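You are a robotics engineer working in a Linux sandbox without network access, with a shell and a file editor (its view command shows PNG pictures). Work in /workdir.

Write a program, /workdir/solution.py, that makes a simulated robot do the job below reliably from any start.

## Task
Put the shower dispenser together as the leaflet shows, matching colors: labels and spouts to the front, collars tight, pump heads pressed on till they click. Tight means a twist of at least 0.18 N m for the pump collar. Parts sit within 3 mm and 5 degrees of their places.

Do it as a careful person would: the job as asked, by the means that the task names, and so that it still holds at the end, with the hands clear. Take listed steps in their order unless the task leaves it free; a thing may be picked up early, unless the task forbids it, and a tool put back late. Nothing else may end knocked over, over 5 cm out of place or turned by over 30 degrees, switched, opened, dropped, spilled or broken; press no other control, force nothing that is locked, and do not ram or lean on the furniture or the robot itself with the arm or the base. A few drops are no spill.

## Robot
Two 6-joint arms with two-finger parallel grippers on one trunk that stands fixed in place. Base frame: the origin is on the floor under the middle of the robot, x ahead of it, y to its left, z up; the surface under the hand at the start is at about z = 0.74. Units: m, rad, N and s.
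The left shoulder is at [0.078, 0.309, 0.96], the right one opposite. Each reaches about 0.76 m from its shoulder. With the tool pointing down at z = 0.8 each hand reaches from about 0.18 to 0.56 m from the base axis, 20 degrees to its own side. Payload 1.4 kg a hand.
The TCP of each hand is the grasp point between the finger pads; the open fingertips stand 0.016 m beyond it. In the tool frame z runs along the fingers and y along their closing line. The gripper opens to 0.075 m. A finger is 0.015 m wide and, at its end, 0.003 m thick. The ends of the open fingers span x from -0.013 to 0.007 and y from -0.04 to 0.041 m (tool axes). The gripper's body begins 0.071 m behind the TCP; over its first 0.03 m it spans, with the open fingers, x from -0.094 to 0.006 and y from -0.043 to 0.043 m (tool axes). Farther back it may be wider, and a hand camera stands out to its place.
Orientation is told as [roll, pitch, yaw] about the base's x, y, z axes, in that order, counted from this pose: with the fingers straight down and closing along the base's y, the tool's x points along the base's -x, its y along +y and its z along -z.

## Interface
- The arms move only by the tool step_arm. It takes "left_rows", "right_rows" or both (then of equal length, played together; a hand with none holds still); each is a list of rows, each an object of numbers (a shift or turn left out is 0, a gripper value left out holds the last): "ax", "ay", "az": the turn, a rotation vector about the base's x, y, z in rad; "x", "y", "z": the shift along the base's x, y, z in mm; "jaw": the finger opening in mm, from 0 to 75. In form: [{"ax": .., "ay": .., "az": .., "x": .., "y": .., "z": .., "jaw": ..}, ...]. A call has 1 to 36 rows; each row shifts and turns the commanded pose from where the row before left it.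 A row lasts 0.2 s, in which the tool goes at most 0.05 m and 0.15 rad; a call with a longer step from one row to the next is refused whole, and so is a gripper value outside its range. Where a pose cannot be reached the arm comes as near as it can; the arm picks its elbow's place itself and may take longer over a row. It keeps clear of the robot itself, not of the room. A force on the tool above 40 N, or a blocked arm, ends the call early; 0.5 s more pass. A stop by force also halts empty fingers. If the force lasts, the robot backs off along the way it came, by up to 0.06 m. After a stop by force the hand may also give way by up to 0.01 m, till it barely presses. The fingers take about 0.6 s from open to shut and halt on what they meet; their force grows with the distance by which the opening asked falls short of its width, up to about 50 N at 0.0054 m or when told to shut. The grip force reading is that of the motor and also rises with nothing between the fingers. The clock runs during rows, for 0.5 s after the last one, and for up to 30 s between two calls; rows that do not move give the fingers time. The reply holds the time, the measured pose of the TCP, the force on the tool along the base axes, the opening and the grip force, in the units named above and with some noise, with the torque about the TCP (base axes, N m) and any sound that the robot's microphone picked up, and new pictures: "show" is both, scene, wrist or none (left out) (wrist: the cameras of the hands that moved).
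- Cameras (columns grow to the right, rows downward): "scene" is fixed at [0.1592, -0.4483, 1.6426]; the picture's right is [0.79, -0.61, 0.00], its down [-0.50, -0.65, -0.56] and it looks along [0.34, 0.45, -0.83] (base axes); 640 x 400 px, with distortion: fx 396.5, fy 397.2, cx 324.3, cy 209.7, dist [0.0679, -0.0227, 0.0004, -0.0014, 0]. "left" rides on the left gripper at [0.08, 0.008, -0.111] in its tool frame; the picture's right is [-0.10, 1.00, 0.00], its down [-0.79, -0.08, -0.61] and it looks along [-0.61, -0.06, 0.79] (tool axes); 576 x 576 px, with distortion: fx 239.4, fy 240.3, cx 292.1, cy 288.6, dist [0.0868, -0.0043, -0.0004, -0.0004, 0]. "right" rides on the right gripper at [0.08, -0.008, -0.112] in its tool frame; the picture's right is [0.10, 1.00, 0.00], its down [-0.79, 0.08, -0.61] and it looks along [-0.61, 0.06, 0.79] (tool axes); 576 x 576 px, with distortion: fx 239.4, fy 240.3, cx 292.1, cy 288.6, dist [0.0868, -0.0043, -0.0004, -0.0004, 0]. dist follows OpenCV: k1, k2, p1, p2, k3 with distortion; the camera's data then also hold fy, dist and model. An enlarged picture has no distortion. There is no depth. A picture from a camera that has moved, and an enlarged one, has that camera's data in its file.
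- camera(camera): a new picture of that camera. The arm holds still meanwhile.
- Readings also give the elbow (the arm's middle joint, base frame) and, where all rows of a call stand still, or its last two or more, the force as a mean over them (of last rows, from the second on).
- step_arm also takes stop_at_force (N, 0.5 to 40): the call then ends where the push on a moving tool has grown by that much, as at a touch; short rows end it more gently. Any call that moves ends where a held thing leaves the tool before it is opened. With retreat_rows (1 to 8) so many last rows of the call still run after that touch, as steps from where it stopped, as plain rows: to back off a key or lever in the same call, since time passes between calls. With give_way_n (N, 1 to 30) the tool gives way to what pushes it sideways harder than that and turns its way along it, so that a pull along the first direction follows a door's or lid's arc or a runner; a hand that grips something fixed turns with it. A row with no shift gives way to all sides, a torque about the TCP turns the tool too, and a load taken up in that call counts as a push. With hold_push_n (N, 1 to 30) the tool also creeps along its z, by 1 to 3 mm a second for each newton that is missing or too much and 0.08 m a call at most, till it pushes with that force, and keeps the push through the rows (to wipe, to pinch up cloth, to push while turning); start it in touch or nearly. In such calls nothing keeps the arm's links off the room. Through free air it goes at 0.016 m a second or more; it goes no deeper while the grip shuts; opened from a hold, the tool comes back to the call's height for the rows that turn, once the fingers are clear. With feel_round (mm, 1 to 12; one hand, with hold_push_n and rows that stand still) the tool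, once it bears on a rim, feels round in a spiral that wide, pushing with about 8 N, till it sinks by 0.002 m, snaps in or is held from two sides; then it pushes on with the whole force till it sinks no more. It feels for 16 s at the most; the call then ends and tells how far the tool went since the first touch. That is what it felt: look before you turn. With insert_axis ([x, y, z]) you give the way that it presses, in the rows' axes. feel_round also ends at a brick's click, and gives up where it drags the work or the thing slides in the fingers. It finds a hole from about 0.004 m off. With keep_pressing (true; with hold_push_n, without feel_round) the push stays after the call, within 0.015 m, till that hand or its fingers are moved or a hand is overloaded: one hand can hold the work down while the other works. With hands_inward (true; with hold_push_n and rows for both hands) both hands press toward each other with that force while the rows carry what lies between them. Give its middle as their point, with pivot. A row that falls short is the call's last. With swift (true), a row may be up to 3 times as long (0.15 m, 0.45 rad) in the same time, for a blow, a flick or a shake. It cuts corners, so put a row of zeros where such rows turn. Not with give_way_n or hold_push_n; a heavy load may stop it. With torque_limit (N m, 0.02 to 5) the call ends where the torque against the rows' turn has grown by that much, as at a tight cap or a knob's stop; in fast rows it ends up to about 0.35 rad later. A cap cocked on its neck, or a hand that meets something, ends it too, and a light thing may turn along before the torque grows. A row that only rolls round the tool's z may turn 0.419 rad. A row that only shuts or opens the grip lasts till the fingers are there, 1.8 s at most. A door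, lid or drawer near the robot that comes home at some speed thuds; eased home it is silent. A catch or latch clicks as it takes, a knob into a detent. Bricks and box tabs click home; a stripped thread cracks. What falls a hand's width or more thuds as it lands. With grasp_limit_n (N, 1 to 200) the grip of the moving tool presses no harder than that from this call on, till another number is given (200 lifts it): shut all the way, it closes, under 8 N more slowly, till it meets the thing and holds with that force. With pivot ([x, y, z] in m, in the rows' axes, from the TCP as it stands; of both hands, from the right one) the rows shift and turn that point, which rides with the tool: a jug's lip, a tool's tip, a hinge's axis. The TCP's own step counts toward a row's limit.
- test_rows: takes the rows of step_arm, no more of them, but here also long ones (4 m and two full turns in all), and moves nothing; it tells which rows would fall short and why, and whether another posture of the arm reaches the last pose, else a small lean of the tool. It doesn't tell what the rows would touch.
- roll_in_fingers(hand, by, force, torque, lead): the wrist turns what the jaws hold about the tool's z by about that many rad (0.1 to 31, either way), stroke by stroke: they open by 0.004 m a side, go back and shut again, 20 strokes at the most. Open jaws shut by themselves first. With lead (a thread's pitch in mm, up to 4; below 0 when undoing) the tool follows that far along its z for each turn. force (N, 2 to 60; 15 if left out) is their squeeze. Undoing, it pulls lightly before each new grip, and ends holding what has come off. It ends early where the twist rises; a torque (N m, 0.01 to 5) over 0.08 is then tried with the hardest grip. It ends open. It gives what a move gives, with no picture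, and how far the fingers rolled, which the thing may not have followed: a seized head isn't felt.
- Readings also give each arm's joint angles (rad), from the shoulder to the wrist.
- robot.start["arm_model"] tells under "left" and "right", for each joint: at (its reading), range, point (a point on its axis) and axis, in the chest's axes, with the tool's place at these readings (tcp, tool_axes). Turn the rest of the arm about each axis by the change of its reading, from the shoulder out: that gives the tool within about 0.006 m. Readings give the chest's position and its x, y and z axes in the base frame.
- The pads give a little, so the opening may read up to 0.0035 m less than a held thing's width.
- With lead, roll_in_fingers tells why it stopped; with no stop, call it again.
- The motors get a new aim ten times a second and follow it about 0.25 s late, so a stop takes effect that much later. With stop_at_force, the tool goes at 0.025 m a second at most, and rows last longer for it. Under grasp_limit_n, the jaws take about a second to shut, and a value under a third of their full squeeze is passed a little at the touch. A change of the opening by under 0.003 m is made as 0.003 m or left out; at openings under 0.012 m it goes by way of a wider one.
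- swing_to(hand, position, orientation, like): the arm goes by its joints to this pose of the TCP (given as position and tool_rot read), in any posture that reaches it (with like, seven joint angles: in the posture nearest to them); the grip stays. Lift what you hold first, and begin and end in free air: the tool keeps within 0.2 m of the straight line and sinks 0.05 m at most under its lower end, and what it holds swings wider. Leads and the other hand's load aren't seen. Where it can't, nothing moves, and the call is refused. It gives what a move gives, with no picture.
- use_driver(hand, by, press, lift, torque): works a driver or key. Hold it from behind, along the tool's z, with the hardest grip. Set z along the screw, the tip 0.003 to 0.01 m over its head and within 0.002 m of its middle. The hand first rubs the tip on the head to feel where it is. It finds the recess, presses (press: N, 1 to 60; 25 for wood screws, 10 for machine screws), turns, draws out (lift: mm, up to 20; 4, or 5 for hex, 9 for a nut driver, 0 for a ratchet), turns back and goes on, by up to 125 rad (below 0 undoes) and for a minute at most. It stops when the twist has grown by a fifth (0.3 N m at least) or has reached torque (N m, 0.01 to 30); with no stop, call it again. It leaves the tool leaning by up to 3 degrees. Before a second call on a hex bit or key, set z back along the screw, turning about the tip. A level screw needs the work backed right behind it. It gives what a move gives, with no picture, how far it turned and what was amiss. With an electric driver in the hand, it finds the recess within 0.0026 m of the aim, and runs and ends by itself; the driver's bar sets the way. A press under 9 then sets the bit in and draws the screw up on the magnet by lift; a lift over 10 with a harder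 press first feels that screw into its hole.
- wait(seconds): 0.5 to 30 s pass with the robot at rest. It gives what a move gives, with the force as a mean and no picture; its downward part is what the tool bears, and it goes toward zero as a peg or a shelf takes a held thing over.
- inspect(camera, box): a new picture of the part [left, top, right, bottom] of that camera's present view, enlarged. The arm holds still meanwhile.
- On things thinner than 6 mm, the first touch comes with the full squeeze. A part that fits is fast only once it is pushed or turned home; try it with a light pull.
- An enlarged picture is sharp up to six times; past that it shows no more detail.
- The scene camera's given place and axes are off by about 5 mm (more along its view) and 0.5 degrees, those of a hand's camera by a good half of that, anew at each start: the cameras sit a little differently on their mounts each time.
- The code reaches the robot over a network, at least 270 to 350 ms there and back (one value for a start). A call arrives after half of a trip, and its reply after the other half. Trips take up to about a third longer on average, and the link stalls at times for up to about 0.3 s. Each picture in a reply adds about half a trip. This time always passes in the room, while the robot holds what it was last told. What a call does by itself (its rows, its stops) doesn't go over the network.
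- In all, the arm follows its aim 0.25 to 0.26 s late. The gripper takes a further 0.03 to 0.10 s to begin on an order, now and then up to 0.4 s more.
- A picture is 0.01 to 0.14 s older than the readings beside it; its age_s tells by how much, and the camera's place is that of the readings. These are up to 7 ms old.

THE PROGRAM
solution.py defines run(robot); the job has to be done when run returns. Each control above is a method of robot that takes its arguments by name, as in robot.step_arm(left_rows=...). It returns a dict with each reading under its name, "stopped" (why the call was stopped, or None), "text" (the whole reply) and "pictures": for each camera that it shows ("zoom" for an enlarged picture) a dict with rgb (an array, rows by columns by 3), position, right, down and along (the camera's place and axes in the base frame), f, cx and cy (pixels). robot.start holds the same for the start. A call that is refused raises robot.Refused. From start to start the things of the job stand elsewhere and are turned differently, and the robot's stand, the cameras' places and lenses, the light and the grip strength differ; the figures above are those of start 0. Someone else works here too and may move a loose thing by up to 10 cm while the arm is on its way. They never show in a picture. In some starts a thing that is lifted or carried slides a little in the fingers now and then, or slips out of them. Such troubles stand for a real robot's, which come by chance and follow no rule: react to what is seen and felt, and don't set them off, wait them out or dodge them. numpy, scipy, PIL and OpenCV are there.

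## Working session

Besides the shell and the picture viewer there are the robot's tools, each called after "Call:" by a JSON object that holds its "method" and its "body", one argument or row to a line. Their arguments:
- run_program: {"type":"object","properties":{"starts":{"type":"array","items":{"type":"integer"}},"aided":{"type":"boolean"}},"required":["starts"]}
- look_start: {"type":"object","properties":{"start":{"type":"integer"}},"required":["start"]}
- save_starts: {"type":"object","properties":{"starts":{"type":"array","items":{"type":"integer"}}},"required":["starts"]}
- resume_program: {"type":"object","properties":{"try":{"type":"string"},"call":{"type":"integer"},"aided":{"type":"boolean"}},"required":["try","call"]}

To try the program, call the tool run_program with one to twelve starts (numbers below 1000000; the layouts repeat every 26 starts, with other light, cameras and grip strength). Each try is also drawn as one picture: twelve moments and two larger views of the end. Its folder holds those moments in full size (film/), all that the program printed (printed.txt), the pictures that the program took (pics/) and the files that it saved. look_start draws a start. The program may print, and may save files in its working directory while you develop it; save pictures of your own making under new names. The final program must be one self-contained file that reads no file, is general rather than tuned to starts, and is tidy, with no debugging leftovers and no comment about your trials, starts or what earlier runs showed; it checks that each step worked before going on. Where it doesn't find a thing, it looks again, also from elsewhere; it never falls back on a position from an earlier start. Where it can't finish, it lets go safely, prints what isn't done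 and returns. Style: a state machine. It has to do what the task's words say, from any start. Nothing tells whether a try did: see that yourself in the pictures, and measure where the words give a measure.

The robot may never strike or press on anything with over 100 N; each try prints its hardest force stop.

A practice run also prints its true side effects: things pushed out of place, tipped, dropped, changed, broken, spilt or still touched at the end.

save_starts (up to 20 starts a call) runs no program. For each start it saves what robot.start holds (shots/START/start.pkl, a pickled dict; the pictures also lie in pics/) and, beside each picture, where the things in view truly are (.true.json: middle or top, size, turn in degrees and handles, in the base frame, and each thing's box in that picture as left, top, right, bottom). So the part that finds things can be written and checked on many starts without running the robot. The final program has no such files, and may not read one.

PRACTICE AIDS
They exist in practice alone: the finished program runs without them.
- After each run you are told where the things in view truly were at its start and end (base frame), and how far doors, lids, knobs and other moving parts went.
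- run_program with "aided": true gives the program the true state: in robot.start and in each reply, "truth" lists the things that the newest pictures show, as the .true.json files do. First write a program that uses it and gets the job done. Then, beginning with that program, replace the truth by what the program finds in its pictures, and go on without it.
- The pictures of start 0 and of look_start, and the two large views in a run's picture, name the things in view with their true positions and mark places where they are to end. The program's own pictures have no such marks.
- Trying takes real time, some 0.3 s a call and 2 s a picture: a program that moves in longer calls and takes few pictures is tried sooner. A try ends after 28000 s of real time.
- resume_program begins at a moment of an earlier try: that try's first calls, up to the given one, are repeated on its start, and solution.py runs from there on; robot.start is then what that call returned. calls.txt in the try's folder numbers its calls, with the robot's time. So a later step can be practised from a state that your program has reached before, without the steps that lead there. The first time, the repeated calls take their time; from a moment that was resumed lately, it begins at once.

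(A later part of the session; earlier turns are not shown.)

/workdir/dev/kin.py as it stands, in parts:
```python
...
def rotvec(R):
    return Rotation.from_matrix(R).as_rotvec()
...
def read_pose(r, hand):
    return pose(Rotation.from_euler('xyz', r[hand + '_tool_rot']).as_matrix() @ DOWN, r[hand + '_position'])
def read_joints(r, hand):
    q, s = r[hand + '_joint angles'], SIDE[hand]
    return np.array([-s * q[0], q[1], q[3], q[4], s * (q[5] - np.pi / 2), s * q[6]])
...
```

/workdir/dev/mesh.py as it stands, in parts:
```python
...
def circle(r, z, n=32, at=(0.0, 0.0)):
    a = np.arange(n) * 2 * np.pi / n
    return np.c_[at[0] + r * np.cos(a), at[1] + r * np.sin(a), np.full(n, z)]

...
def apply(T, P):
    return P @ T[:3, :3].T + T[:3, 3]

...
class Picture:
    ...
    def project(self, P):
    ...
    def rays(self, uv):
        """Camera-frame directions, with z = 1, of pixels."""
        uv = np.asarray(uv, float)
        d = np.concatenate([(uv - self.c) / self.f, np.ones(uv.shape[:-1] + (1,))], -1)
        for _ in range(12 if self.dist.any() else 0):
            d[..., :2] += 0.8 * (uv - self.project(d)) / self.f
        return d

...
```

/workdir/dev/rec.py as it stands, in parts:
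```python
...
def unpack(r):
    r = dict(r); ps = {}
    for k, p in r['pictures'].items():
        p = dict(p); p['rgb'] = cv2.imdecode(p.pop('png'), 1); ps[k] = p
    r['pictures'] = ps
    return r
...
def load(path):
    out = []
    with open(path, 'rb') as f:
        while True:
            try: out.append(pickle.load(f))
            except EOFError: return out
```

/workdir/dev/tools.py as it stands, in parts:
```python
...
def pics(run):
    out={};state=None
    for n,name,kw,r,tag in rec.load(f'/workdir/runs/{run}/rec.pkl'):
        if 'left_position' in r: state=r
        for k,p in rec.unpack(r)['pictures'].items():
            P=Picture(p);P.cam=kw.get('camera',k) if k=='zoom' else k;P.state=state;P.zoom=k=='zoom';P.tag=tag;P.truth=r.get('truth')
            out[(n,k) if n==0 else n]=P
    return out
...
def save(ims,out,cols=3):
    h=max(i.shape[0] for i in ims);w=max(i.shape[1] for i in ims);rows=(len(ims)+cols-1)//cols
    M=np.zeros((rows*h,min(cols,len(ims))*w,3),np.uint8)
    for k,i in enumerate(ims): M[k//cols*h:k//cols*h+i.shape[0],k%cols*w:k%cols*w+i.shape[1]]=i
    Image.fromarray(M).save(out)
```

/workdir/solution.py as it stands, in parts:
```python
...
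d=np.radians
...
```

Call:
{"method": "run_program", "body": {
  "starts": [7,33,59,85,111,137]
}}

```text
start 7: the program ran to its end; ended at 93 s after 99 calls; force stops 0; side effects: none; picture: runs/009_start7/film.png
truly, at the start (base frame, m): square shampoo bottle middle [0.38, 0.159, 0.812], turned -104.0 degrees; dip tube pump middle [0.508, -0.23, 0.831], turned -90.0 degrees; square conditioner bottle middle [0.542, 0.267, 0.812], turned 58.0 degrees; dip tube pump middle [0.508, -0.28, 0.831], turned -90.0 degrees; square body wash bottle middle [0.538, 0.134, 0.812], turned -4.0 degrees; dip tube pump middle [0.508, -0.33, 0.831], turned -90.0 degrees; bamboo neck yoke middle [0.303, -0.275, 0.763], turned -90.0 degrees; long drip trough middle [0.258, 0.011, 0.755], turned 97.0 degrees; pump collar middle [0.396, -0.217, 0.757], turned -135.0 degrees; teal pump head middle [0.282, 0.296, 0.759], turned -75.0 degrees; pump collar middle [0.403, -0.275, 0.757], turned -90.0 degrees; purple pump head middle [0.282, 0.151, 0.759], turned -110.0 degrees; pump collar middle [0.403, -0.34, 0.757], turned -90.0 degrees; orange pump head middle [0.281, 0.225, 0.759], turned -90.0 degrees; dispenser board middle [0.398, -0.02, 0.803], turned -90.0 degrees; bamboo dispenser holder middle [0.443, -0.02, 0.766], turned -90.0 degrees
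truly, at the end (base frame, m): square shampoo bottle middle [0.38, 0.159, 0.812], turned -104.0 degrees; dip tube pump middle [0.508, -0.23, 0.831], turned -90.0 degrees; square conditioner bottle middle [0.542, 0.267, 0.812], turned 58.0 degrees; dip tube pump middle [0.508, -0.28, 0.831], turned -90.0 degrees; square body wash bottle middle [0.538, 0.134, 0.812], turned -4.0 degrees; dip tube pump middle [0.508, -0.33, 0.831], turned -90.0 degrees; bamboo neck yoke middle [0.303, -0.275, 0.763], turned -90.0 degrees; long drip trough middle [0.258, 0.011, 0.755], turned 97.0 degrees; pump collar middle [0.396, -0.217, 0.757], turned -135.0 degrees; teal pump head middle [0.282, 0.296, 0.759], turned -75.0 degrees; pump collar middle [0.403, -0.275, 0.757], turned -90.0 degrees; purple pump head middle [0.282, 0.151, 0.759], turned -110.0 degrees; pump collar middle [0.403, -0.34, 0.757], turned -90.0 degrees; orange pump head middle [0.281, 0.225, 0.759], turned -90.0 degrees; bamboo dispenser holder middle [0.443, -0.02, 0.766], turned -90.0 degrees; dispenser board middle [0.398, -0.02, 0.803], turned -90.0 degrees
[2.5, 2.2, 2.1] [1.9, 2.0, 1.6] [5.1, 2.2, 0.7] [1.1, 1.4, 0.2] [0.3, 0.5, 0.2] [0.6, 0.6, 1.6] [2.0, 1.5, 1.0] [1.6, 0.5, 1.4] [3.2, 1.1, 1.1] [1.6, 1.4, 0.9] [6.2, 0.9, 1.4] [1.3, 1.7, 1.3] [4.9, 0.7, 2.1] [2.2, 1.3, 1.1] [ 0.46  0.67 -0.05  0.53 -0.13  0.15] [-0.18 -0.82 -0.73 -0.64 -0.55 -0.38]

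start 33: the program ran to its end; ended at 102 s after 99 calls; force stops 0; side effects: none; picture: runs/009_start33/film.png
truly, at the start (base frame, m): square shampoo bottle middle [0.38, 0.159, 0.812], turned -104.0 degrees; dip tube pump middle [0.508, -0.23, 0.831], turned -90.0 degrees; square conditioner bottle middle [0.542, 0.267, 0.812], turned 58.0 degrees; dip tube pump middle [0.508, -0.28, 0.831], turned -90.0 degrees; square body wash bottle middle [0.538, 0.134, 0.812], turned -4.0 degrees; dip tube pump middle [0.508, -0.33, 0.831], turned -90.0 degrees; bamboo neck yoke middle [0.303, -0.275, 0.763], turned -90.0 degrees; long drip trough middle [0.258, 0.011, 0.755], turned 97.0 degrees; pump collar middle [0.396, -0.217, 0.757], turned -135.0 degrees; teal pump head middle [0.282, 0.296, 0.759], turned -75.0 degrees; pump collar middle [0.403, -0.275, 0.757], turned -90.0 degrees; purple pump head middle [0.282, 0.151, 0.759], turned -110.0 degrees; pump collar middle [0.403, -0.34, 0.757], turned -90.0 degrees; orange pump head middle [0.281, 0.225, 0.759], turned -90.0 degrees; dispenser board middle [0.398, -0.02, 0.803], turned -90.0 degrees; bamboo dispenser holder middle [0.443, -0.02, 0.766], turned -90.0 degrees
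truly, at the end (base frame, m): square shampoo bottle middle [0.38, 0.159, 0.812], turned -104.0 degrees; dip tube pump middle [0.508, -0.23, 0.831], turned -90.0 degrees; square conditioner bottle middle [0.542, 0.267, 0.812], turned 58.0 degrees; square body wash bottle middle [0.538, 0.134, 0.812], turned -4.0 degrees; dip tube pump middle [0.508, -0.33, 0.831], turned -90.0 degrees; bamboo neck yoke middle [0.303, -0.275, 0.763], turned -90.0 degrees; long drip trough middle [0.258, 0.011, 0.755], turned 97.0 degrees; pump collar middle [0.396, -0.217, 0.757], turned -135.0 degrees; teal pump head middle [0.282, 0.296, 0.759], turned -75.0 degrees; pump collar middle [0.403, -0.275, 0.757], turned -90.0 degrees; purple pump head middle [0.282, 0.151, 0.759], turned -110.0 degrees; pump collar middle [0.403, -0.34, 0.757], turned -90.0 degrees; orange pump head middle [0.281, 0.225, 0.759], turned -90.0 degrees; bamboo dispenser holder middle [0.443, -0.02, 0.766], turned -90.0 degrees; dispenser board middle [0.398, -0.02, 0.803], turned -90.0 degrees; dispenser leaflet middle [0.73, -0.01, 0.873], turned -102.0 degrees
[2.2, 0.2, 1.9] [3.8, 3.0, 1.0] [1.8, 0.7, 0.9] [4.8, 1.0, 0.7] [0.8, 1.6, 1.7] [3.0, 1.1, 1.2] [4.2, 1.7, 1.0] [2.3, 1.3, 1.0] [3.6, 3.1, 2.6] [2.0, 1.9, 0.7] [1.4, 1.3, 1.2] [2.4, 1.3, 3.0] [1.6, 2.8, 3.1] [2.6, 1.6, 1.7] [ 0.11  0.85  0.14  0.88  0.24 -0.02] [-0.21 -0.94 -0.63 -0.19 -0.16 -0.27]

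start 59: the program ran to its end; ended at 92 s after 99 calls; force stops 0; side effects: none; picture: runs/009_start59/film.png
truly, at the start (base frame, m): square shampoo bottle middle [0.38, 0.159, 0.812], turned -104.0 degrees; dip tube pump middle [0.508, -0.23, 0.831], turned -90.0 degrees; square conditioner bottle middle [0.542, 0.267, 0.812], turned 58.0 degrees; dip tube pump middle [0.508, -0.28, 0.831], turned -90.0 degrees; square body wash bottle middle [0.538, 0.134, 0.812], turned -4.0 degrees; dip tube pump middle [0.508, -0.33, 0.831], turned -90.0 degrees; bamboo neck yoke middle [0.303, -0.275, 0.763], turned -90.0 degrees; long drip trough middle [0.258, 0.011, 0.755], turned 97.0 degrees; pump collar middle [0.396, -0.217, 0.757], turned -135.0 degrees; teal pump head middle [0.282, 0.296, 0.759], turned -75.0 degrees; pump collar middle [0.403, -0.275, 0.757], turned -90.0 degrees; purple pump head middle [0.282, 0.151, 0.759], turned -110.0 degrees; pump collar middle [0.403, -0.34, 0.757], turned -90.0 degrees; orange pump head middle [0.281, 0.225, 0.759], turned -90.0 degrees; dispenser board middle [0.398, -0.02, 0.803], turned -90.0 degrees; bamboo dispenser holder middle [0.443, -0.02, 0.766], turned -90.0 degrees
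truly, at the end (base frame, m): square shampoo bottle middle [0.38, 0.159, 0.812], turned -104.0 degrees; dip tube pump middle [0.508, -0.23, 0.831], turned -90.0 degrees; square conditioner bottle middle [0.542, 0.267, 0.812], turned 58.0 degrees; dip tube pump middle [0.508, -0.28, 0.831], turned -90.0 degrees; square body wash bottle middle [0.538, 0.134, 0.812], turned -4.0 degrees; dip tube pump middle [0.508, -0.33, 0.831], turned -90.0 degrees; bamboo neck yoke middle [0.303, -0.275, 0.763], turned -90.0 degrees; long drip trough middle [0.258, 0.011, 0.755], turned 97.0 degrees; pump collar middle [0.396, -0.217, 0.757], turned -135.0 degrees; teal pump head middle [0.282, 0.296, 0.759], turned -75.0 degrees; pump collar middle [0.403, -0.275, 0.757], turned -90.0 degrees; purple pump head middle [0.282, 0.151, 0.759], turned -110.0 degrees; pump collar middle [0.403, -0.34, 0.757], turned -90.0 degrees; orange pump head middle [0.281, 0.225, 0.759], turned -90.0 degrees; bamboo dispenser holder middle [0.443, -0.02, 0.766], turned -90.0 degrees; dispenser board middle [0.398, -0.02, 0.803], turned -90.0 degrees
[2.9, 1.3, 1.4] [2.1, 2.9, 1.8] [5.2, 0.5, 1.4] [2.2, 1.2, 1.0] [1.1, 1.0, 2.9] [2.4, 1.2, 0.5] [1.3, 1.4, 2.1] [1.2, 1.1, 0.8] [0.8, 0.5, 0.6] [0.7, 0.9, 1.5] [3.4, 3.1, 1.0] [2.6, 1.7, 0.7] [0.8, 0.7, 1.7] [0.7, 0.7, 0.5] [-0.12  0.74  0.49  0.16  0.59  0.41] [-0.38 -0.75 -0.64 -0.25  0.07 -0.04]

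start 85: the program ran to its end; ended at 103 s after 99 calls; force stops 0; side effects: none; picture: runs/009_start85/film.png
truly, at the start (base frame, m): square shampoo bottle middle [0.38, 0.159, 0.812], turned -104.0 degrees; dip tube pump middle [0.508, -0.23, 0.831], turned -90.0 degrees; square conditioner bottle middle [0.542, 0.267, 0.812], turned 58.0 degrees; dip tube pump middle [0.508, -0.28, 0.831], turned -90.0 degrees; square body wash bottle middle [0.538, 0.134, 0.812], turned -4.0 degrees; dip tube pump middle [0.508, -0.33, 0.831], turned -90.0 degrees; bamboo neck yoke middle [0.303, -0.275, 0.763], turned -90.0 degrees; long drip trough middle [0.258, 0.011, 0.755], turned 97.0 degrees; pump collar middle [0.396, -0.217, 0.757], turned -135.0 degrees; teal pump head middle [0.282, 0.296, 0.759], turned -75.0 degrees; pump collar middle [0.403, -0.275, 0.757], turned -90.0 degrees; purple pump head middle [0.282, 0.151, 0.759], turned -110.0 degrees; pump collar middle [0.403, -0.34, 0.757], turned -90.0 degrees; orange pump head middle [0.281, 0.225, 0.759], turned -90.0 degrees; dispenser board middle [0.398, -0.02, 0.803], turned -90.0 degrees; bamboo dispenser holder middle [0.443, -0.02, 0.766], turned -90.0 degrees
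truly, at the end (base frame, m): square shampoo bottle middle [0.38, 0.159, 0.812], turned -104.0 degrees; dip tube pump middle [0.508, -0.23, 0.831], turned -90.0 degrees; square conditioner bottle middle [0.542, 0.267, 0.812], turned 58.0 degrees; dip tube pump middle [0.508, -0.28, 0.831], turned -90.0 degrees; square body wash bottle middle [0.538, 0.134, 0.812], turned -4.0 degrees; dip tube pump middle [0.508, -0.33, 0.831], turned -90.0 degrees; bamboo neck yoke middle [0.303, -0.275, 0.763], turned -90.0 degrees; long drip trough middle [0.258, 0.011, 0.755], turned 97.0 degrees; pump collar middle [0.396, -0.217, 0.757], turned -135.0 degrees; teal pump head middle [0.282, 0.296, 0.759], turned -75.0 degrees; pump collar middle [0.403, -0.275, 0.757], turned -90.0 degrees; purple pump head middle [0.282, 0.151, 0.759], turned -110.0 degrees; pump collar middle [0.403, -0.34, 0.757], turned -90.0 degrees; orange pump head middle [0.281, 0.225, 0.759], turned -90.0 degrees; bamboo dispenser holder middle [0.443, -0.02, 0.766], turned -90.0 degrees; dispenser board middle [0.398, -0.02, 0.803], turned -90.0 degrees
[2.1, 1.1, 1.5] [1.6, 1.7, 1.2] [5.5, 2.9, 2.8] [3.6, 1.5, 0.6] [1.6, 0.6, 2.5] [1.1, 1.7, 1.3] [1.3, 1.4, 1.1] [0.8, 0.7, 0.9] [0.5, 1.1, 0.4] [0.5, 0.6, 1.3] [1.9, 1.7, 0.8] [1.3, 2.1, 0.4] [1.7, 1.1, 0.6] [2.4, 0.9, 1.0] [-0.04  0.47  0.37  0.23  0.63  0.45] [-0.38 -0.84 -0.42 -0.11  0.21 -0.18]

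start 111: the program ran to its end; ended at 97 s after 99 calls; force stops 0; side effects: none; picture: runs/009_start111/film.png
truly, at the start (base frame, m): square shampoo bottle middle [0.38, 0.159, 0.812], turned -104.0 degrees; dip tube pump middle [0.508, -0.23, 0.831], turned -90.0 degrees; square conditioner bottle middle [0.542, 0.267, 0.812], turned 58.0 degrees; dip tube pump middle [0.508, -0.28, 0.831], turned -90.0 degrees; square body wash bottle middle [0.538, 0.134, 0.812], turned -4.0 degrees; dip tube pump middle [0.508, -0.33, 0.831], turned -90.0 degrees; bamboo neck yoke middle [0.303, -0.275, 0.763], turned -90.0 degrees; long drip trough middle [0.258, 0.011, 0.755], turned 97.0 degrees; pump collar middle [0.396, -0.217, 0.757], turned -135.0 degrees; teal pump head middle [0.282, 0.296, 0.759], turned -75.0 degrees; pump collar middle [0.403, -0.275, 0.757], turned -90.0 degrees; purple pump head middle [0.282, 0.151, 0.759], turned -110.0 degrees; pump collar middle [0.403, -0.34, 0.757], turned -90.0 degrees; orange pump head middle [0.281, 0.225, 0.759], turned -90.0 degrees; dispenser board middle [0.398, -0.02, 0.803], turned -90.0 degrees; bamboo dispenser holder middle [0.443, -0.02, 0.766], turned -90.0 degrees
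truly, at the end (base frame, m): square shampoo bottle middle [0.38, 0.159, 0.812], turned -104.0 degrees; dip tube pump middle [0.508, -0.23, 0.831], turned -90.0 degrees; square conditioner bottle middle [0.542, 0.267, 0.812], turned 58.0 degrees; dip tube pump middle [0.508, -0.28, 0.831], turned -90.0 degrees; square body wash bottle middle [0.538, 0.134, 0.812], turned -4.0 degrees; dip tube pump middle [0.508, -0.33, 0.831], turned -90.0 degrees; bamboo neck yoke middle [0.303, -0.275, 0.763], turned -90.0 degrees; long drip trough middle [0.258, 0.011, 0.755], turned 97.0 degrees; pump collar middle [0.396, -0.217, 0.757], turned -135.0 degrees; teal pump head middle [0.282, 0.296, 0.759], turned -75.0 degrees; pump collar middle [0.403, -0.275, 0.757], turned -90.0 degrees; purple pump head middle [0.282, 0.151, 0.759], turned -110.0 degrees; pump collar middle [0.403, -0.34, 0.757], turned -90.0 degrees; orange pump head middle [0.281, 0.225, 0.759], turned -90.0 degrees; bamboo dispenser holder middle [0.443, -0.02, 0.766], turned -90.0 degrees; dispenser board middle [0.398, -0.02, 0.803], turned -90.0 degrees
[1.0, 1.3, 2.9] [2.8, 1.2, 2.7] [2.0, 1.2, 1.4] [3.0, 1.3, 2.9] [0.9, 1.2, 1.7] [1.5, 1.2, 1.0] [4.8, 1.8, 1.3] [1.9, 2.7, 1.3] [1.7, 1.6, 1.2] [1.4, 1.6, 1.9] [5.9, 2.1, 1.5] [1.4, 0.9, 1.2] [4.7, 1.1, 1.8] [0.8, 1.0, 0.7] [0.08 0.57 0.53 0.56 0.34 0.52] [-0.51 -1.   -0.42 -0.33  0.31 -0.36]

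start 137: the program ran to its end; ended at 94 s after 73 calls; force stops 0; side effects: none; picture: runs/009_start137/film.png
truly, at the start (base frame, m): square shampoo bottle middle [0.38, 0.159, 0.812], turned -104.0 degrees; dip tube pump middle [0.508, -0.23, 0.831], turned -90.0 degrees; square conditioner bottle middle [0.542, 0.267, 0.812], turned 58.0 degrees; dip tube pump middle [0.508, -0.28, 0.831], turned -90.0 degrees; square body wash bottle middle [0.538, 0.134, 0.812], turned -4.0 degrees; dip tube pump middle [0.508, -0.33, 0.831], turned -90.0 degrees; bamboo neck yoke middle [0.303, -0.275, 0.763], turned -90.0 degrees; long drip trough middle [0.258, 0.011, 0.755], turned 97.0 degrees; pump collar middle [0.396, -0.217, 0.757], turned -135.0 degrees; teal pump head middle [0.282, 0.296, 0.759], turned -75.0 degrees; pump collar middle [0.403, -0.275, 0.757], turned -90.0 degrees; purple pump head middle [0.282, 0.151, 0.759], turned -110.0 degrees; pump collar middle [0.403, -0.34, 0.757], turned -90.0 degrees; orange pump head middle [0.281, 0.225, 0.759], turned -90.0 degrees; dispenser board middle [0.398, -0.02, 0.803], turned -90.0 degrees; bamboo dispenser holder middle [0.443, -0.02, 0.766], turned -90.0 degrees
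truly, at the end (base frame, m): square shampoo bottle middle [0.38, 0.159, 0.812], turned -104.0 degrees; dip tube pump middle [0.508, -0.23, 0.831], turned -90.0 degrees; square conditioner bottle middle [0.542, 0.267, 0.812], turned 58.0 degrees; dip tube pump middle [0.508, -0.28, 0.831], turned -90.0 degrees; square body wash bottle middle [0.538, 0.134, 0.812], turned -4.0 degrees; dip tube pump middle [0.508, -0.33, 0.831], turned -90.0 degrees; bamboo neck yoke middle [0.303, -0.275, 0.763], turned -90.0 degrees; long drip trough middle [0.258, 0.011, 0.755], turned 97.0 degrees; pump collar middle [0.396, -0.217, 0.757], turned -135.0 degrees; teal pump head middle [0.282, 0.296, 0.759], turned -75.0 degrees; pump collar middle [0.403, -0.275, 0.757], turned -90.0 degrees; purple pump head middle [0.282, 0.151, 0.759], turned -110.0 degrees; pump collar middle [0.403, -0.34, 0.757], turned -90.0 degrees; orange pump head middle [0.281, 0.225, 0.759], turned -90.0 degrees; dispenser board middle [0.398, -0.02, 0.803], turned -90.0 degrees; bamboo dispenser holder middle [0.443, -0.02, 0.766], turned -90.0 degrees
[1.9, 1.5, 4.3] [3.1, 1.3, 2.8] [3.5, 1.2, 0.3] [1.1, 1.4, 0.8] [0.9, 0.8, 0.5] [1.5, 2.3, 1.9] [1.0, 0.8, 1.0] [2.4, 3.5, 2.1] [3.2, 0.6, 0.6] [1.5, 0.7, 0.6] [1.5, 2.1, 3.7] [1.3, 1.5, 0.4] [0.7, 0.7, 0.6] [2.6, 3.0, 1.6] [3.8, 1.4, 2.2] [1.1, 0.8, 0.5] [3.2, 1.6, 2.2] [0.8, 1.0, 0.7] [1.4, 1.0, 0.8] [0.4, 0.5, 1.8] [5.5, 2.5, 1.4] [2.4, 1.4, 1.8] [0.8, 1.0, 0.9] [1.7, 0.9, 1.2] [0.15 0.68 0.11 0.6  0.21 0.4 ] [-0.02 -0.7  -0.82 -0.19 -0.38 -0.31]
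```

```bash
cd /workdir; ls runs
```

```text
002_start0
003_start7
004_start7
005_start7
006_start7
007_start10
007_start2
007_start4
007_start7
008_start7
009_start111
009_start137
009_start33
009_start59
009_start7
009_start85
```

```bash
cd /workdir && python3 - <<'E'
import sys,pickle,os,time;sys.path.insert(0,'dev')
from tools import *
for s in (7,33,59,85,111,137):
    L=rec.load(f'runs/009_start{s}/rec.pkl')
    f=lambda n:time.strftime('%H:%M:%S',time.gmtime(os.path.getmtime(f'runs/009_start{s}/{n}')))
    print(s,[f(n) for n in ('solution.py','pics/000_scene.png','rec.pkl','film.png')],'step',np.round([r['real'] for n,name,kw,r,tag in L[1:] if name=='step_arm'][::6],1),'pic',np.round([r['real'] for n,name,kw,r,tag in L[1:] if name!='step_arm'][::6],1),round(sum(r['real'] for n,name,kw,r,tag in L[1:])))
for j,s in enumerate((7,33,59,85,111)):
    L=rec.load(f'runs/009_start{s}/rec.pkl');log={n:(q,qr) for n,t,q,qr in pickle.load(open(f'runs/009_start{s}/log.pkl','rb'))}
    P=pics(f'009_start{s}');ks=[k for k in P if not isinstance(k,tuple)]
    g=lambda k:cv2.GaussianBlur(cv2.cvtColor(P[k].rgb,cv2.COLOR_RGB2GRAY),(0,0),1)
    ref=ks[3];pts=cv2.goodFeaturesToTrack(g(ref),60,.05,10)
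    rows=[]
    # features on a plane through the holder
    C=P[ref].read;d=P[ref].rays(pts[:,0])@C[:3,:3].T;X=C[:3,3]+d*((0.78-C[2,3])/d[:,2])[:,None]
    q0=log[ref-1][1];M=inv(fk('right',q0))@C
    pr=lambda q:P[ref].project(apply(inv(fk('right',q)@M),X))
    Jj=(pr(q0+np.eye(6)[j]*1e-4)-pr(q0))/1e-4
    for k in ks:
        p2,ok,err=cv2.calcOpticalFlowPyrLK(g(ref),g(k),pts,None,winSize=(21,21),maxLevel=4)
        dd=(p2-pts)[:,0];est=(dd*Jj).sum(1)/(Jj*Jj).sum(1)
        rows.append([log[k-1][0][j]-q0[j],log[k-1][1][j]-q0[j],est[ok[:,0]>0]])
    good=np.median(np.abs(rows[17][2]))
    print('joint',j)
    print(' cmd ',' '.join('%5.2f'%np.degrees(r[0]) for r in rows));print(' read',' '.join('%5.2f'%np.degrees(r[1]) for r in rows));print(' true',' '.join('%5.2f'%np.degrees(np.median(r[2][np.abs(r[2])>=np.percentile(np.abs(r[2]),50)])) for r in rows))
E
```

```text
7 ['17:01:51', '00:00:00', '17:12:50', '00:00:00'] step [13.7  8.3  8.4  9.5  6.  11.3  6.1  7.2  7.1  6.5  6.3  6.6] pic [6.2 4.8 5.8 4.3 5. ] 657
33 ['17:02:39', '00:00:00', '17:14:14', '00:00:00'] step [17.5  8.2 10.8  8.3 11.1  8.3  7.3  8.1  7.7  8.7  7.   8.4] pic [6.9 4.9 5.3 4.3 3.3] 694
59 ['17:04:25', '00:00:00', '17:14:25', '00:00:00'] step [20.2 10.4  5.9  8.   6.1  7.8  6.1  6.3  6.3  6.6  6.6  5.8] pic [7.8 4.6 4.8 3.3 3. ] 598
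85 ['17:01:50', '00:00:00', '17:13:43', '00:00:00'] step [13.6  8.6 10.2  8.3  6.2  9.1  7.3  7.6  7.8  7.8  7.6  6.9] pic [6.4 3.9 5.2 4.  4.8] 711
111 ['17:02:49', '00:00:00', '17:13:55', '00:00:00'] step [17.2 11.1 12.2  6.4 10.7  8.   6.3  7.1  6.7  7.5  6.5  6.5] pic [7.4 4.7 4.3 5.2 3.4] 664
137 ['17:03:51', '00:00:00', '17:13:39', '00:00:00'] step [16.7  9.8 10.1  6.1 11.3  6.2  5.9  5.9  6.3  6.4  6.3  6.   5.9] pic [] 588
joint 0
 cmd  -0.60 -0.30  0.00  0.30  0.60  0.90  0.65  0.40  0.15 -0.10 -0.35 -0.60 -0.85 -1.10 -1.35 -1.60 -1.85 -2.10 -1.85 -1.60 -1.35 -1.10 -0.85 -0.60 -0.35 -0.10  0.15
 read -0.89 -0.52 -0.25  0.00  0.31  0.66  0.57  0.34  0.34  0.04 -0.27 -0.55 -0.61 -0.86 -0.96 -1.28 -1.70 -1.84 -1.75 -1.60 -1.49 -1.44 -1.15 -0.95 -0.61 -0.28 -0.07
 true -0.90 -0.58 -0.29  0.00  0.37  0.67  0.67  0.68  0.65  0.42  0.02 -0.22 -0.27 -0.56 -0.64 -1.03 -1.40 -1.55 -1.57 -1.55 -1.56 -1.47 -1.18 -0.96 -0.61 -0.34 -0.08
joint 1
 cmd  -0.15  0.15  0.45  0.75  1.05  1.35  1.10  0.85  0.60  0.35  0.10 -0.15 -0.40 -0.65 -0.90 -1.15 -1.40 -1.65 -1.40 -1.15 -0.90 -0.65 -0.40 -0.15  0.10  0.35  0.60
 read -0.42 -0.34 -0.40  0.00  0.10  0.71  0.66  0.63  0.62  0.53  0.60  0.63  0.45  0.36  0.30 -0.37 -0.45 -0.86 -0.91 -0.95 -0.91 -0.89 -0.90 -0.73 -0.72 -0.49 -0.20
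 true -0.51 -0.50 -0.41  0.00  0.15  0.67  0.67  0.64  0.64  0.64  0.64  0.59  0.46  0.34  0.31 -0.52 -0.56 -0.88 -1.02 -1.01 -0.94 -0.93 -0.92 -0.75 -0.75 -0.52 -0.25
joint 2
 cmd  -0.09  0.21  0.51  0.81  1.11  1.41  1.16  0.91  0.66  0.41  0.16 -0.09 -0.34 -0.59 -0.84 -1.09 -1.34 -1.59 -1.34 -1.09 -0.84 -0.59 -0.34 -0.09  0.16  0.41  0.66
 read -0.38 -0.15  0.04  0.00  0.88  1.17  1.17  1.15  1.08  0.92  0.78  0.50  0.26 -0.32 -0.54 -0.55 -0.67 -1.08 -0.92 -1.02 -1.02 -0.81 -0.86 -0.47 -0.40  0.28  0.34
 true -0.58 -0.44 -0.05  0.00  0.86  1.06  1.07  1.07  1.05  0.84  0.79  0.50  0.24 -0.32 -0.54 -0.66 -0.76 -1.11 -1.12 -1.12 -1.11 -1.02 -0.99 -0.64 -0.40  0.29  0.38
joint 3
 cmd   0.17  0.47  0.77  1.07  1.37  1.67  1.42  1.17  0.92  0.67  0.42  0.17 -0.08 -0.33 -0.58 -0.83 -1.08 -1.33 -1.08 -0.83 -0.58 -0.33 -0.08  0.17  0.42  0.67  0.92
 read -0.40 -0.25 -0.06  0.00  0.87  1.04  1.14  0.98  0.96  0.85  1.00  0.70  0.69  0.13  0.10 -0.45 -0.41 -0.45 -0.40 -0.40 -0.44 -0.43 -0.55 -0.29 -0.30 -0.23  0.39
 true -0.57 -0.35 -0.13  0.00  0.88  1.23  1.33  1.30  1.31  1.17  1.18  1.01  1.01  0.41  0.42 -0.14 -0.12 -0.12 -0.12 -0.11 -0.13 -0.12 -0.09  0.18  0.18  0.21  0.87
joint 4
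 cmd  -0.56 -0.26  0.04  0.34  0.64  0.94  0.69  0.44  0.19 -0.06 -0.31 -0.56 -0.81 -1.06 -1.31 -1.56 -1.81 -2.06 -1.81 -1.56 -1.31 -1.06 -0.81 -0.56 -0.31 -0.06  0.19
 read -1.05 -0.82 -0.64  0.00 -0.13  0.08  0.07  0.26  0.15  0.11 -0.02 -0.08 -0.33 -0.33 -0.88 -0.94 -1.62 -1.60 -1.63 -1.51 -1.51 -1.43 -1.43 -1.01 -0.95 -0.61 -0.29
 true -1.09 -0.80 -0.57  0.00  0.02  0.22  0.23  0.29  0.29  0.29  0.31  0.31  0.12  0.12 -0.37 -0.54 -1.15 -1.15 -1.14 -1.13 -1.12 -1.05 -1.04 -0.65 -0.64 -0.31 -0.05
```

```bash
cd /workdir
python3 - <<'E'
import sys,pickle,os,time;sys.path.insert(0,'dev')
from tools import *
import matplotlib
E
python3 - <<'E'
import sys,pickle,os,time;sys.path.insert(0,'/workdir/dev')
from tools import *
A=[];E=[]
for s in (7,33,59,85,111,137):
    log=pickle.load(open(f'/workdir/runs/009_start{s}/log.pkl','rb'))
    for a,b in zip(log,log[1:]):
        if isinstance(b[1],tuple):
            A.append([np.degrees(v) for v in (b[2]-a[3],b[3]-a[3],b[2]-b[3],b[2]-a[2])]+[np.full(6,s)])
            e=(fk('right',b[3])[:3,3]-fk('right',b[1][1])[:3,3])*1e3;E.append(np.r_[rz(-b[3][0])@e,b[1][2]])
A=np.array(A);E=np.array(E)
for it in range(3): print(it,'rms r,lat,z',np.sqrt((E[E[:,3]==it,:3]**2).mean(0)))
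for j in range(6):
    print('joint',j)
    x=A[:,0,j];bins=[-9,-3,-1.5,-1.1,-.8,-.6,-.4,-.2,0,.2,.4,.6,.8,1.1,1.5,3,9]
    for lo,hi in zip(bins,bins[1:]):
        k=(x>=lo)&(x<hi)
        if k.sum()>3: print('  pull %5.1f..%4.1f n=%3d moved %5.2f+-%.2f  rest %5.2f+-%.2f'%(lo,hi,k.sum(),A[k,1,j].mean(),A[k,1,j].std(),A[k,2,j].mean(),A[k,2,j].std()))
# reading noise
L=rec.load('/workdir/runs/009_start7/rec.pkl')
R=np.array([np.r_[r['left_position'],r['left_tool_rot'],r['left_joint angles']] for n,name,kw,r,tag in L[5:] if name=='step_arm']);print((R.std(0)*1e3))
P=pics('009_start7');k=[k for k in P if not isinstance(k,tuple)]
D=np.array([np.r_[(inv(read_pose(P[i].state,'right'))@P[i].read)[:3,3],rotvec((inv(read_pose(P[i].state,'right'))@P[i].read)[:3,:3])] for i in k]);print(D.std(0)*1e3,D.mean(0))
print(rec.unpack(L[5][3])['pictures']['zoom']['position'],rec.unpack(L[5][3])['pictures']['zoom']['along'])
E
```

```text
0 rms r,lat,z [1.668 0.895 1.767]
1 rms r,lat,z [0.871 0.715 1.087]
2 rms r,lat,z [0.95  0.784 1.039]
joint 0
  pull  -9.0..-3.0 n=  7 moved -2.99+-0.15  rest -0.35+-0.14
  pull  -3.0..-1.5 n=  5 moved -2.05+-0.22  rest -0.36+-0.27
  pull  -1.1..-0.8 n= 10 moved -0.47+-0.18  rest -0.42+-0.13
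  pull  -0.8..-0.6 n= 13 moved -0.24+-0.15  rest -0.46+-0.14
  pull  -0.6..-0.4 n= 36 moved -0.19+-0.12  rest -0.30+-0.11
  pull  -0.4..-0.2 n= 40 moved -0.10+-0.10  rest -0.18+-0.09
  pull  -0.2.. 0.0 n= 30 moved -0.00+-0.11  rest -0.08+-0.11
  pull   0.0.. 0.2 n= 53 moved  0.03+-0.10  rest  0.05+-0.10
  pull   0.2.. 0.4 n= 34 moved  0.16+-0.11  rest  0.14+-0.12
  pull   0.4.. 0.6 n= 25 moved  0.22+-0.11  rest  0.26+-0.11
  pull   0.6.. 0.8 n=  6 moved  0.39+-0.12  rest  0.30+-0.08
  pull   0.8.. 1.1 n=  7 moved  0.73+-0.16  rest  0.22+-0.16
  pull   1.5.. 3.0 n=  8 moved  1.85+-0.35  rest  0.19+-0.14
  pull   3.0.. 9.0 n=  4 moved  3.79+-0.70  rest  0.27+-0.10
joint 1
  pull  -9.0..-3.0 n= 13 moved -3.84+-1.44  rest -0.88+-0.15
  pull  -3.0..-1.5 n= 11 moved -1.19+-0.49  rest -0.93+-0.13
  pull  -1.5..-1.1 n= 22 moved -0.27+-0.19  rest -0.94+-0.14
  pull  -1.1..-0.8 n= 63 moved -0.11+-0.09  rest -0.85+-0.11
  pull  -0.8..-0.6 n=  4 moved -0.09+-0.03  rest -0.60+-0.08
  pull  -0.6..-0.4 n=  8 moved  0.00+-0.05  rest -0.49+-0.04
  pull  -0.2.. 0.0 n= 39 moved -0.00+-0.06  rest -0.09+-0.10
  pull   0.0.. 0.2 n= 18 moved  0.01+-0.04  rest  0.04+-0.07
  pull   0.4.. 0.6 n=  4 moved  0.09+-0.04  rest  0.47+-0.03
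  pull   0.6.. 0.8 n= 20 moved  0.11+-0.07  rest  0.60+-0.09
  pull   0.8.. 1.1 n= 43 moved  0.17+-0.13  rest  0.75+-0.14
  pull   1.1.. 1.5 n= 15 moved  0.42+-0.22  rest  0.81+-0.16
  pull   1.5.. 3.0 n=  7 moved  1.41+-0.57  rest  0.80+-0.12
  pull   3.0.. 9.0 n= 10 moved  3.40+-0.98  rest  0.82+-0.23
joint 2
  pull  -9.0..-3.0 n= 13 moved -3.80+-0.95  rest -0.82+-0.30
  pull  -3.0..-1.5 n= 15 moved -0.83+-0.48  rest -1.05+-0.30
  pull  -1.5..-1.1 n= 24 moved -0.37+-0.22  rest -0.92+-0.23
  pull  -1.1..-0.8 n= 38 moved -0.20+-0.20  rest -0.76+-0.19
  pull  -0.8..-0.6 n= 21 moved -0.15+-0.14  rest -0.57+-0.15
  pull  -0.6..-0.4 n= 12 moved -0.02+-0.12  rest -0.48+-0.12
  pull  -0.4..-0.2 n=  9 moved -0.04+-0.10  rest -0.24+-0.12
  pull  -0.2.. 0.0 n= 15 moved -0.00+-0.09  rest -0.05+-0.10
  pull   0.0.. 0.2 n=  7 moved  0.06+-0.12  rest -0.00+-0.14
  pull   0.2.. 0.4 n= 15 moved  0.13+-0.17  rest  0.19+-0.17
  pull   0.4.. 0.6 n= 40 moved  0.21+-0.16  rest  0.29+-0.16
  pull   0.6.. 0.8 n= 31 moved  0.28+-0.18  rest  0.41+-0.20
  pull   0.8.. 1.1 n= 11 moved  0.36+-0.17  rest  0.55+-0.17
  pull   1.1.. 1.5 n=  8 moved  0.92+-0.35  rest  0.31+-0.27
  pull   3.0.. 9.0 n= 16 moved  4.79+-1.56  rest  0.50+-0.20
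joint 3
  pull  -9.0..-3.0 n= 12 moved -4.78+-1.45  rest -0.71+-0.25
  pull  -3.0..-1.5 n=  7 moved -1.15+-0.34  rest -0.78+-0.17
  pull  -1.5..-1.1 n= 13 moved -0.58+-0.28  rest -0.68+-0.27
  pull  -1.1..-0.8 n= 24 moved -0.45+-0.24  rest -0.48+-0.22
  pull  -0.8..-0.6 n= 21 moved -0.34+-0.29  rest -0.35+-0.28
  pull  -0.6..-0.4 n= 26 moved -0.23+-0.21  rest -0.27+-0.20
  pull  -0.4..-0.2 n= 21 moved -0.10+-0.16  rest -0.21+-0.18
  pull  -0.2.. 0.0 n= 17 moved -0.05+-0.09  rest -0.06+-0.10
  pull   0.0.. 0.2 n= 11 moved -0.00+-0.09  rest  0.12+-0.11
  pull   0.2.. 0.4 n= 13 moved  0.06+-0.10  rest  0.26+-0.10
  pull   0.4.. 0.6 n=  4 moved  0.18+-0.17  rest  0.34+-0.15
  pull   0.6.. 0.8 n= 22 moved  0.17+-0.21  rest  0.52+-0.21
  pull   0.8.. 1.1 n= 39 moved  0.26+-0.19  rest  0.69+-0.18
  pull   1.1.. 1.5 n= 23 moved  0.46+-0.31  rest  0.83+-0.31
  pull   1.5.. 3.0 n= 14 moved  1.04+-0.43  rest  0.92+-0.30
  pull   3.0.. 9.0 n= 13 moved  3.67+-1.54  rest  0.89+-0.31
joint 4
  pull  -3.0..-1.5 n=  5 moved -1.37+-0.12  rest -0.48+-0.17
  pull  -1.1..-0.8 n= 16 moved -0.44+-0.24  rest -0.50+-0.24
  pull  -0.8..-0.6 n= 26 moved -0.27+-0.15  rest -0.41+-0.15
  pull  -0.6..-0.4 n= 29 moved -0.13+-0.11  rest -0.38+-0.10
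  pull  -0.4..-0.2 n= 19 moved -0.06+-0.12  rest -0.20+-0.12
  pull  -0.2.. 0.0 n= 33 moved -0.04+-0.13  rest -0.06+-0.14
  pull   0.0.. 0.2 n= 39 moved  0.03+-0.09  rest  0.05+-0.10
  pull   0.2.. 0.4 n= 20 moved  0.08+-0.13  rest  0.23+-0.12
  pull   0.4.. 0.6 n= 28 moved  0.12+-0.14  rest  0.38+-0.14
  pull   0.6.. 0.8 n= 24 moved  0.20+-0.16  rest  0.48+-0.17
  pull   0.8.. 1.1 n= 17 moved  0.40+-0.21  rest  0.52+-0.22
  pull   1.1.. 1.5 n=  9 moved  0.54+-0.28  rest  0.74+-0.24
  pull   1.5.. 3.0 n= 10 moved  1.49+-0.35  rest  0.64+-0.28
joint 5
  pull  -3.0..-1.5 n=  8 moved -1.67+-0.47  rest -0.46+-0.16
  pull  -1.5..-1.1 n=  6 moved -0.92+-0.19  rest -0.36+-0.16
  pull  -1.1..-0.8 n=  7 moved -0.52+-0.11  rest -0.42+-0.13
  pull  -0.8..-0.6 n= 12 moved -0.31+-0.12  rest -0.39+-0.12
  pull  -0.6..-0.4 n= 43 moved -0.19+-0.11  rest -0.30+-0.11
  pull  -0.4..-0.2 n= 25 moved -0.11+-0.12  rest -0.22+-0.12
  pull  -0.2.. 0.0 n= 18 moved -0.03+-0.07  rest -0.07+-0.08
  pull   0.0.. 0.2 n= 52 moved  0.01+-0.06  rest  0.07+-0.07
  pull   0.2.. 0.4 n= 17 moved  0.06+-0.11  rest  0.28+-0.11
  pull   0.4.. 0.6 n= 31 moved  0.15+-0.13  rest  0.35+-0.13
  pull   0.6.. 0.8 n= 30 moved  0.25+-0.15  rest  0.43+-0.15
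  pull   0.8.. 1.1 n= 16 moved  0.37+-0.19  rest  0.53+-0.15
  pull   1.5.. 3.0 n= 10 moved  1.92+-0.39  rest  0.60+-0.17
[0.031 0.021 0.    0.    0.    0.644 0.    0.    0.    0.    0.    0.    0.   ]
[0.142 0.263 0.15  0.905 1.102 0.456] [ 0.08  -0.008 -0.111 -0.533 -0.483  1.416]
[ 0.333 -0.166  0.942] [ 0.817  0.524 -0.24 ]Traceback (most recent call last):
  File "<stdin>", line 3, in <module>
ModuleNotFoundError: No module named 'matplotlib'
```

```bash
cd /workdir && head -c 900 runs/008_start7/calls.txt; python3 - <<'E'
import sys,pickle,os,time;sys.path.insert(0,'/workdir/dev')
from tools import *
P=pics('009_start7');k=[k for k in P if not isinstance(k,tuple)]
for name,f in (('rot',lambda s:read_pose(s,'right')),('fk',lambda s:fk('right',read_joints(s,'right')))):
    D=np.array([np.r_[(inv(f(P[i].state))@P[i].read)[:3,3],rotvec((inv(f(P[i].state))@P[i].read)[:3,:3])] for i in k]);print(name,D.std(0)*1e3,D.mean(0).round(5).tolist())
L=rec.load('runs/009_start7/rec.pkl');z=rec.unpack(L[4][3])['pictures']['zoom'];print({a:b for a,b in z.items() if a!='rgb'})
P=pics('007_start7');print([(k,p.cam,p.zoom) for k,p in P.items() if not isinstance(k,tuple) and k>58])
ims=[]
for s in (7,10):
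  P=pics(f'007_start{s}')
  for k,p in P.items():
    if not isinstance(k,tuple) and k>58 and ((p.cam=='left' and not p.zoom) or p.cam=='scene'):
        im=np.uint8(255*(p.rgb/255.)**.55);T=inv(p.read)@read_pose(p.state,'right')
        q=read_joints(p.state,'right');_,pts,_=fk('right',q,True)
        for X in list(apply(T,np.array([[0,0,0],[.0795,-.0077,-.1115],[-.044,0,-.071],[-.094,-.043,-.071],[-.094,.043,-.071],[.006,-.043,-.071],[.006,.043,-.071]])))+list(apply(inv(p.read),pts)):
            if X[2]>0: u=p.project(X);cv2.circle(im,(int(u[0]),int(u[1])),3,(255,0,0),-1)
        ims.append(im)
save(ims,'v/a.png',2)
E
```

```text
1 1.4 s step_arm
2 3.8 s step_arm
3 6.5 s step_arm
4 6.8 s test_rows
5 8.0 s step_arm
6 9.5 s step_arm
7 10.9 s step_arm
8 12.4 s step_arm
9 13.8 s step_arm
10 15.3 s step_arm
11 16.8 s step_arm
12 18.2 s step_arm
13 19.6 s step_arm
14 22.5 s step_arm
15 23.8 s step_arm
16 25.2 s step_arm
17 27.5 s step_arm
18 28.9 s step_arm
19 30.4 s step_arm
20 33.2 s step_arm
21 34.7 s step_arm
22 37.5 s step_arm
23 39.0 s step_arm
24 40.4 s step_arm
25 41.9 s step_arm
26 43.3 s step_arm
27 44.8 s step_arm
28 46.2 s step_arm
29 47.6 s step_arm
30 49.1 s step_arm
31 50.5 s step_arm
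32 51.8 s step_arm
33 52.1 s camera
34 52.6 s inspect
35 58.7 s wait
36 64.7 s step_arm
rot [0.142 0.263 0.15  0.905 1.102 0.456] [0.07964, -0.00783, -0.11146, -0.53335, -0.48268, 1.4157]
fk [0.311 0.232 0.214 0.877 1.263 0.765] [0.07973, -0.00787, -0.11137, -0.53313, -0.48249, 1.41544]Traceback (most recent call last):
  File "<stdin>", line 6, in <module>
KeyError: 'zoom'
```

View /workdir/v/a.png

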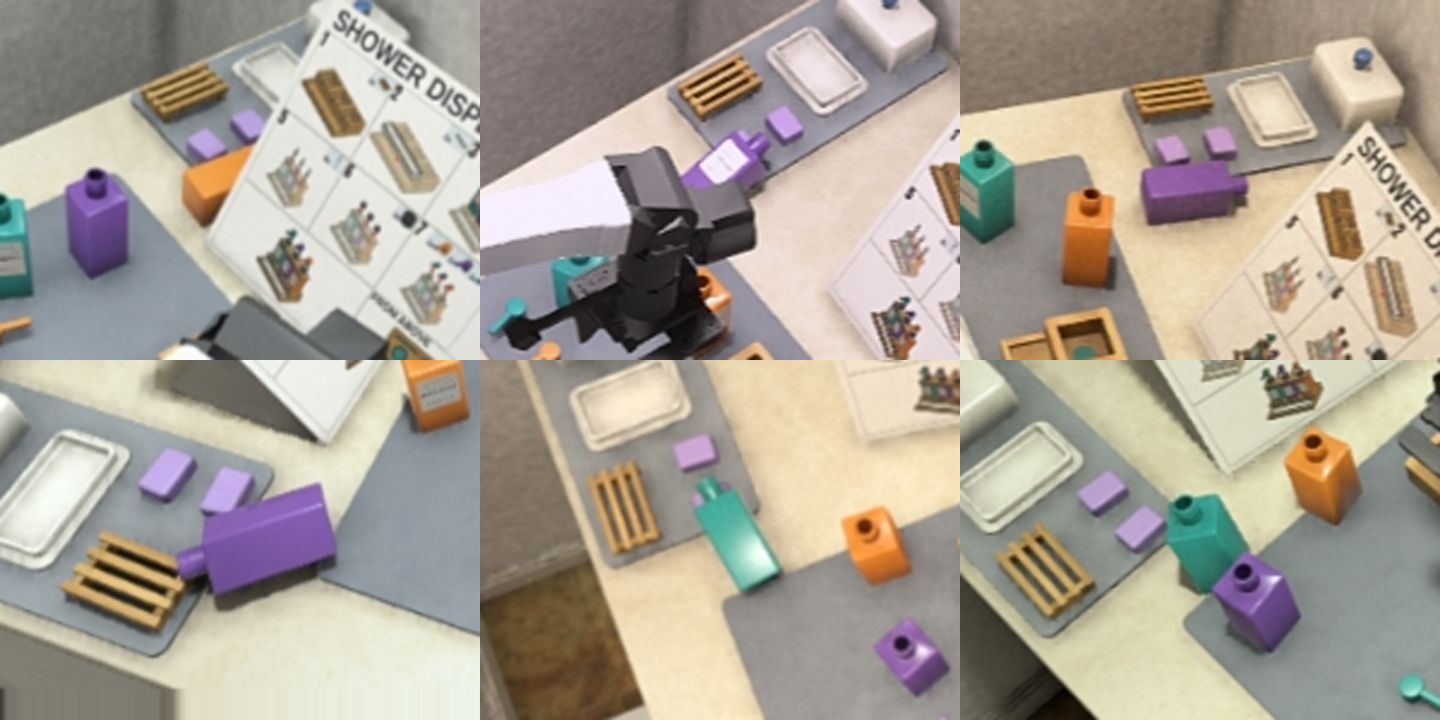

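```bash
cd /workdir && python3 - <<'E'
import sys,pickle,os,time;sys.path.insert(0,'/workdir/dev')
from tools import *
L=rec.load('runs/006_start7/rec.pkl')
for n in (16,17,18):
  for z in rec.unpack(L[n][3])['pictures'].values(): print(L[n][2],{a:(np.round(b,5).tolist() if a in('position','along','right') else b) for a,b in z.items() if a not in('rgb','down')})
ims=[]
for s in (7,10):
  P=pics(f'007_start{s}')
  for k,p in P.items():
    if not isinstance(k,tuple) and k>58 and ((p.cam=='left' and not p.zoom) or p.cam=='scene'):
        im=np.uint8(255*(p.rgb/255.)**.55);T=inv(p.read)@read_pose(p.state,'right')
        q=read_joints(p.state,'right');_,pts,_=fk('right',q,True)
        for X in list(apply(T,np.array([[0,0,0],[.0795,-.0077,-.1115],[-.044,0,-.071],[-.094,-.043,-.071],[-.094,.043,-.071],[.006,-.043,-.071],[.006,.043,-.071]])))+list(apply(inv(p.read),pts)):
            if X[2]>0: u=p.project(X);cv2.circle(im,(int(u[0]),int(u[1])),3,(255,0,0),-1)
        ims.append(im)
save(ims,'v/a.png',2)
E
```

```text
{'camera': 'right', 'box': [266, 209, 362, 305]} {'position': [0.2512, -0.1314, 0.9255], 'right': [-0.4303, 0.9018, -0.0391], 'along': [0.8005, 0.3613, -0.4783], 'f': 1444.5, 'cx': 157.1, 'cy': 475.4, 'age_s': 0.11}
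{'right_rows': [{'x': 0.0, 'y': 15.0, 'z': -5.000000000000004, 'ax': -0.011422886444364545, 'ay': 0.06478240821948224, 'az': -0.08676543668897437}, {'x': 0.0, 'y': 15.0, 'z': -5.000000000000004, 'ax': -0.011422886444364545, 'ay': 0.06478240821948224, 'az': -0.08676543668897437}, {'x': 0.0, 'y': 15.0, 'z': -5.000000000000004, 'ax': -0.011422886444364545, 'ay': 0.06478240821948224, 'az': -0.08676543668897437}, {'x': 0.0, 'y': 15.0, 'z': -5.000000000000004, 'ax': -0.011422886444364545, 'ay': 0.06478240821948224, 'az': -0.08676543668897437}, {'x': 0.0}, {'x': 0.0}], 'show': 'wrist'} {'position': [0.2627, -0.031, 0.935], 'right': [-0.1008, 0.9947, -0.0185], 'along': [0.7489, 0.0636, -0.6597], 'f': 239.4, 'cx': 292.1, 'cy': 288.6, 'fy': 240.3, 'dist': array([ 0.087, -0.004, -0.   , -0.   ,  0.   ]), 'model': 'radial', 'age_s': 0.126}
{'camera': 'right', 'box': [162, 154, 414, 406]} {'position': [0.2627, -0.031, 0.935], 'right': [-0.1008, 0.9947, -0.0184], 'along': [0.7489, 0.0636, -0.6597], 'f': 559.8, 'cx': 296.6, 'cy': 306.5, 'age_s': 0.133}
```

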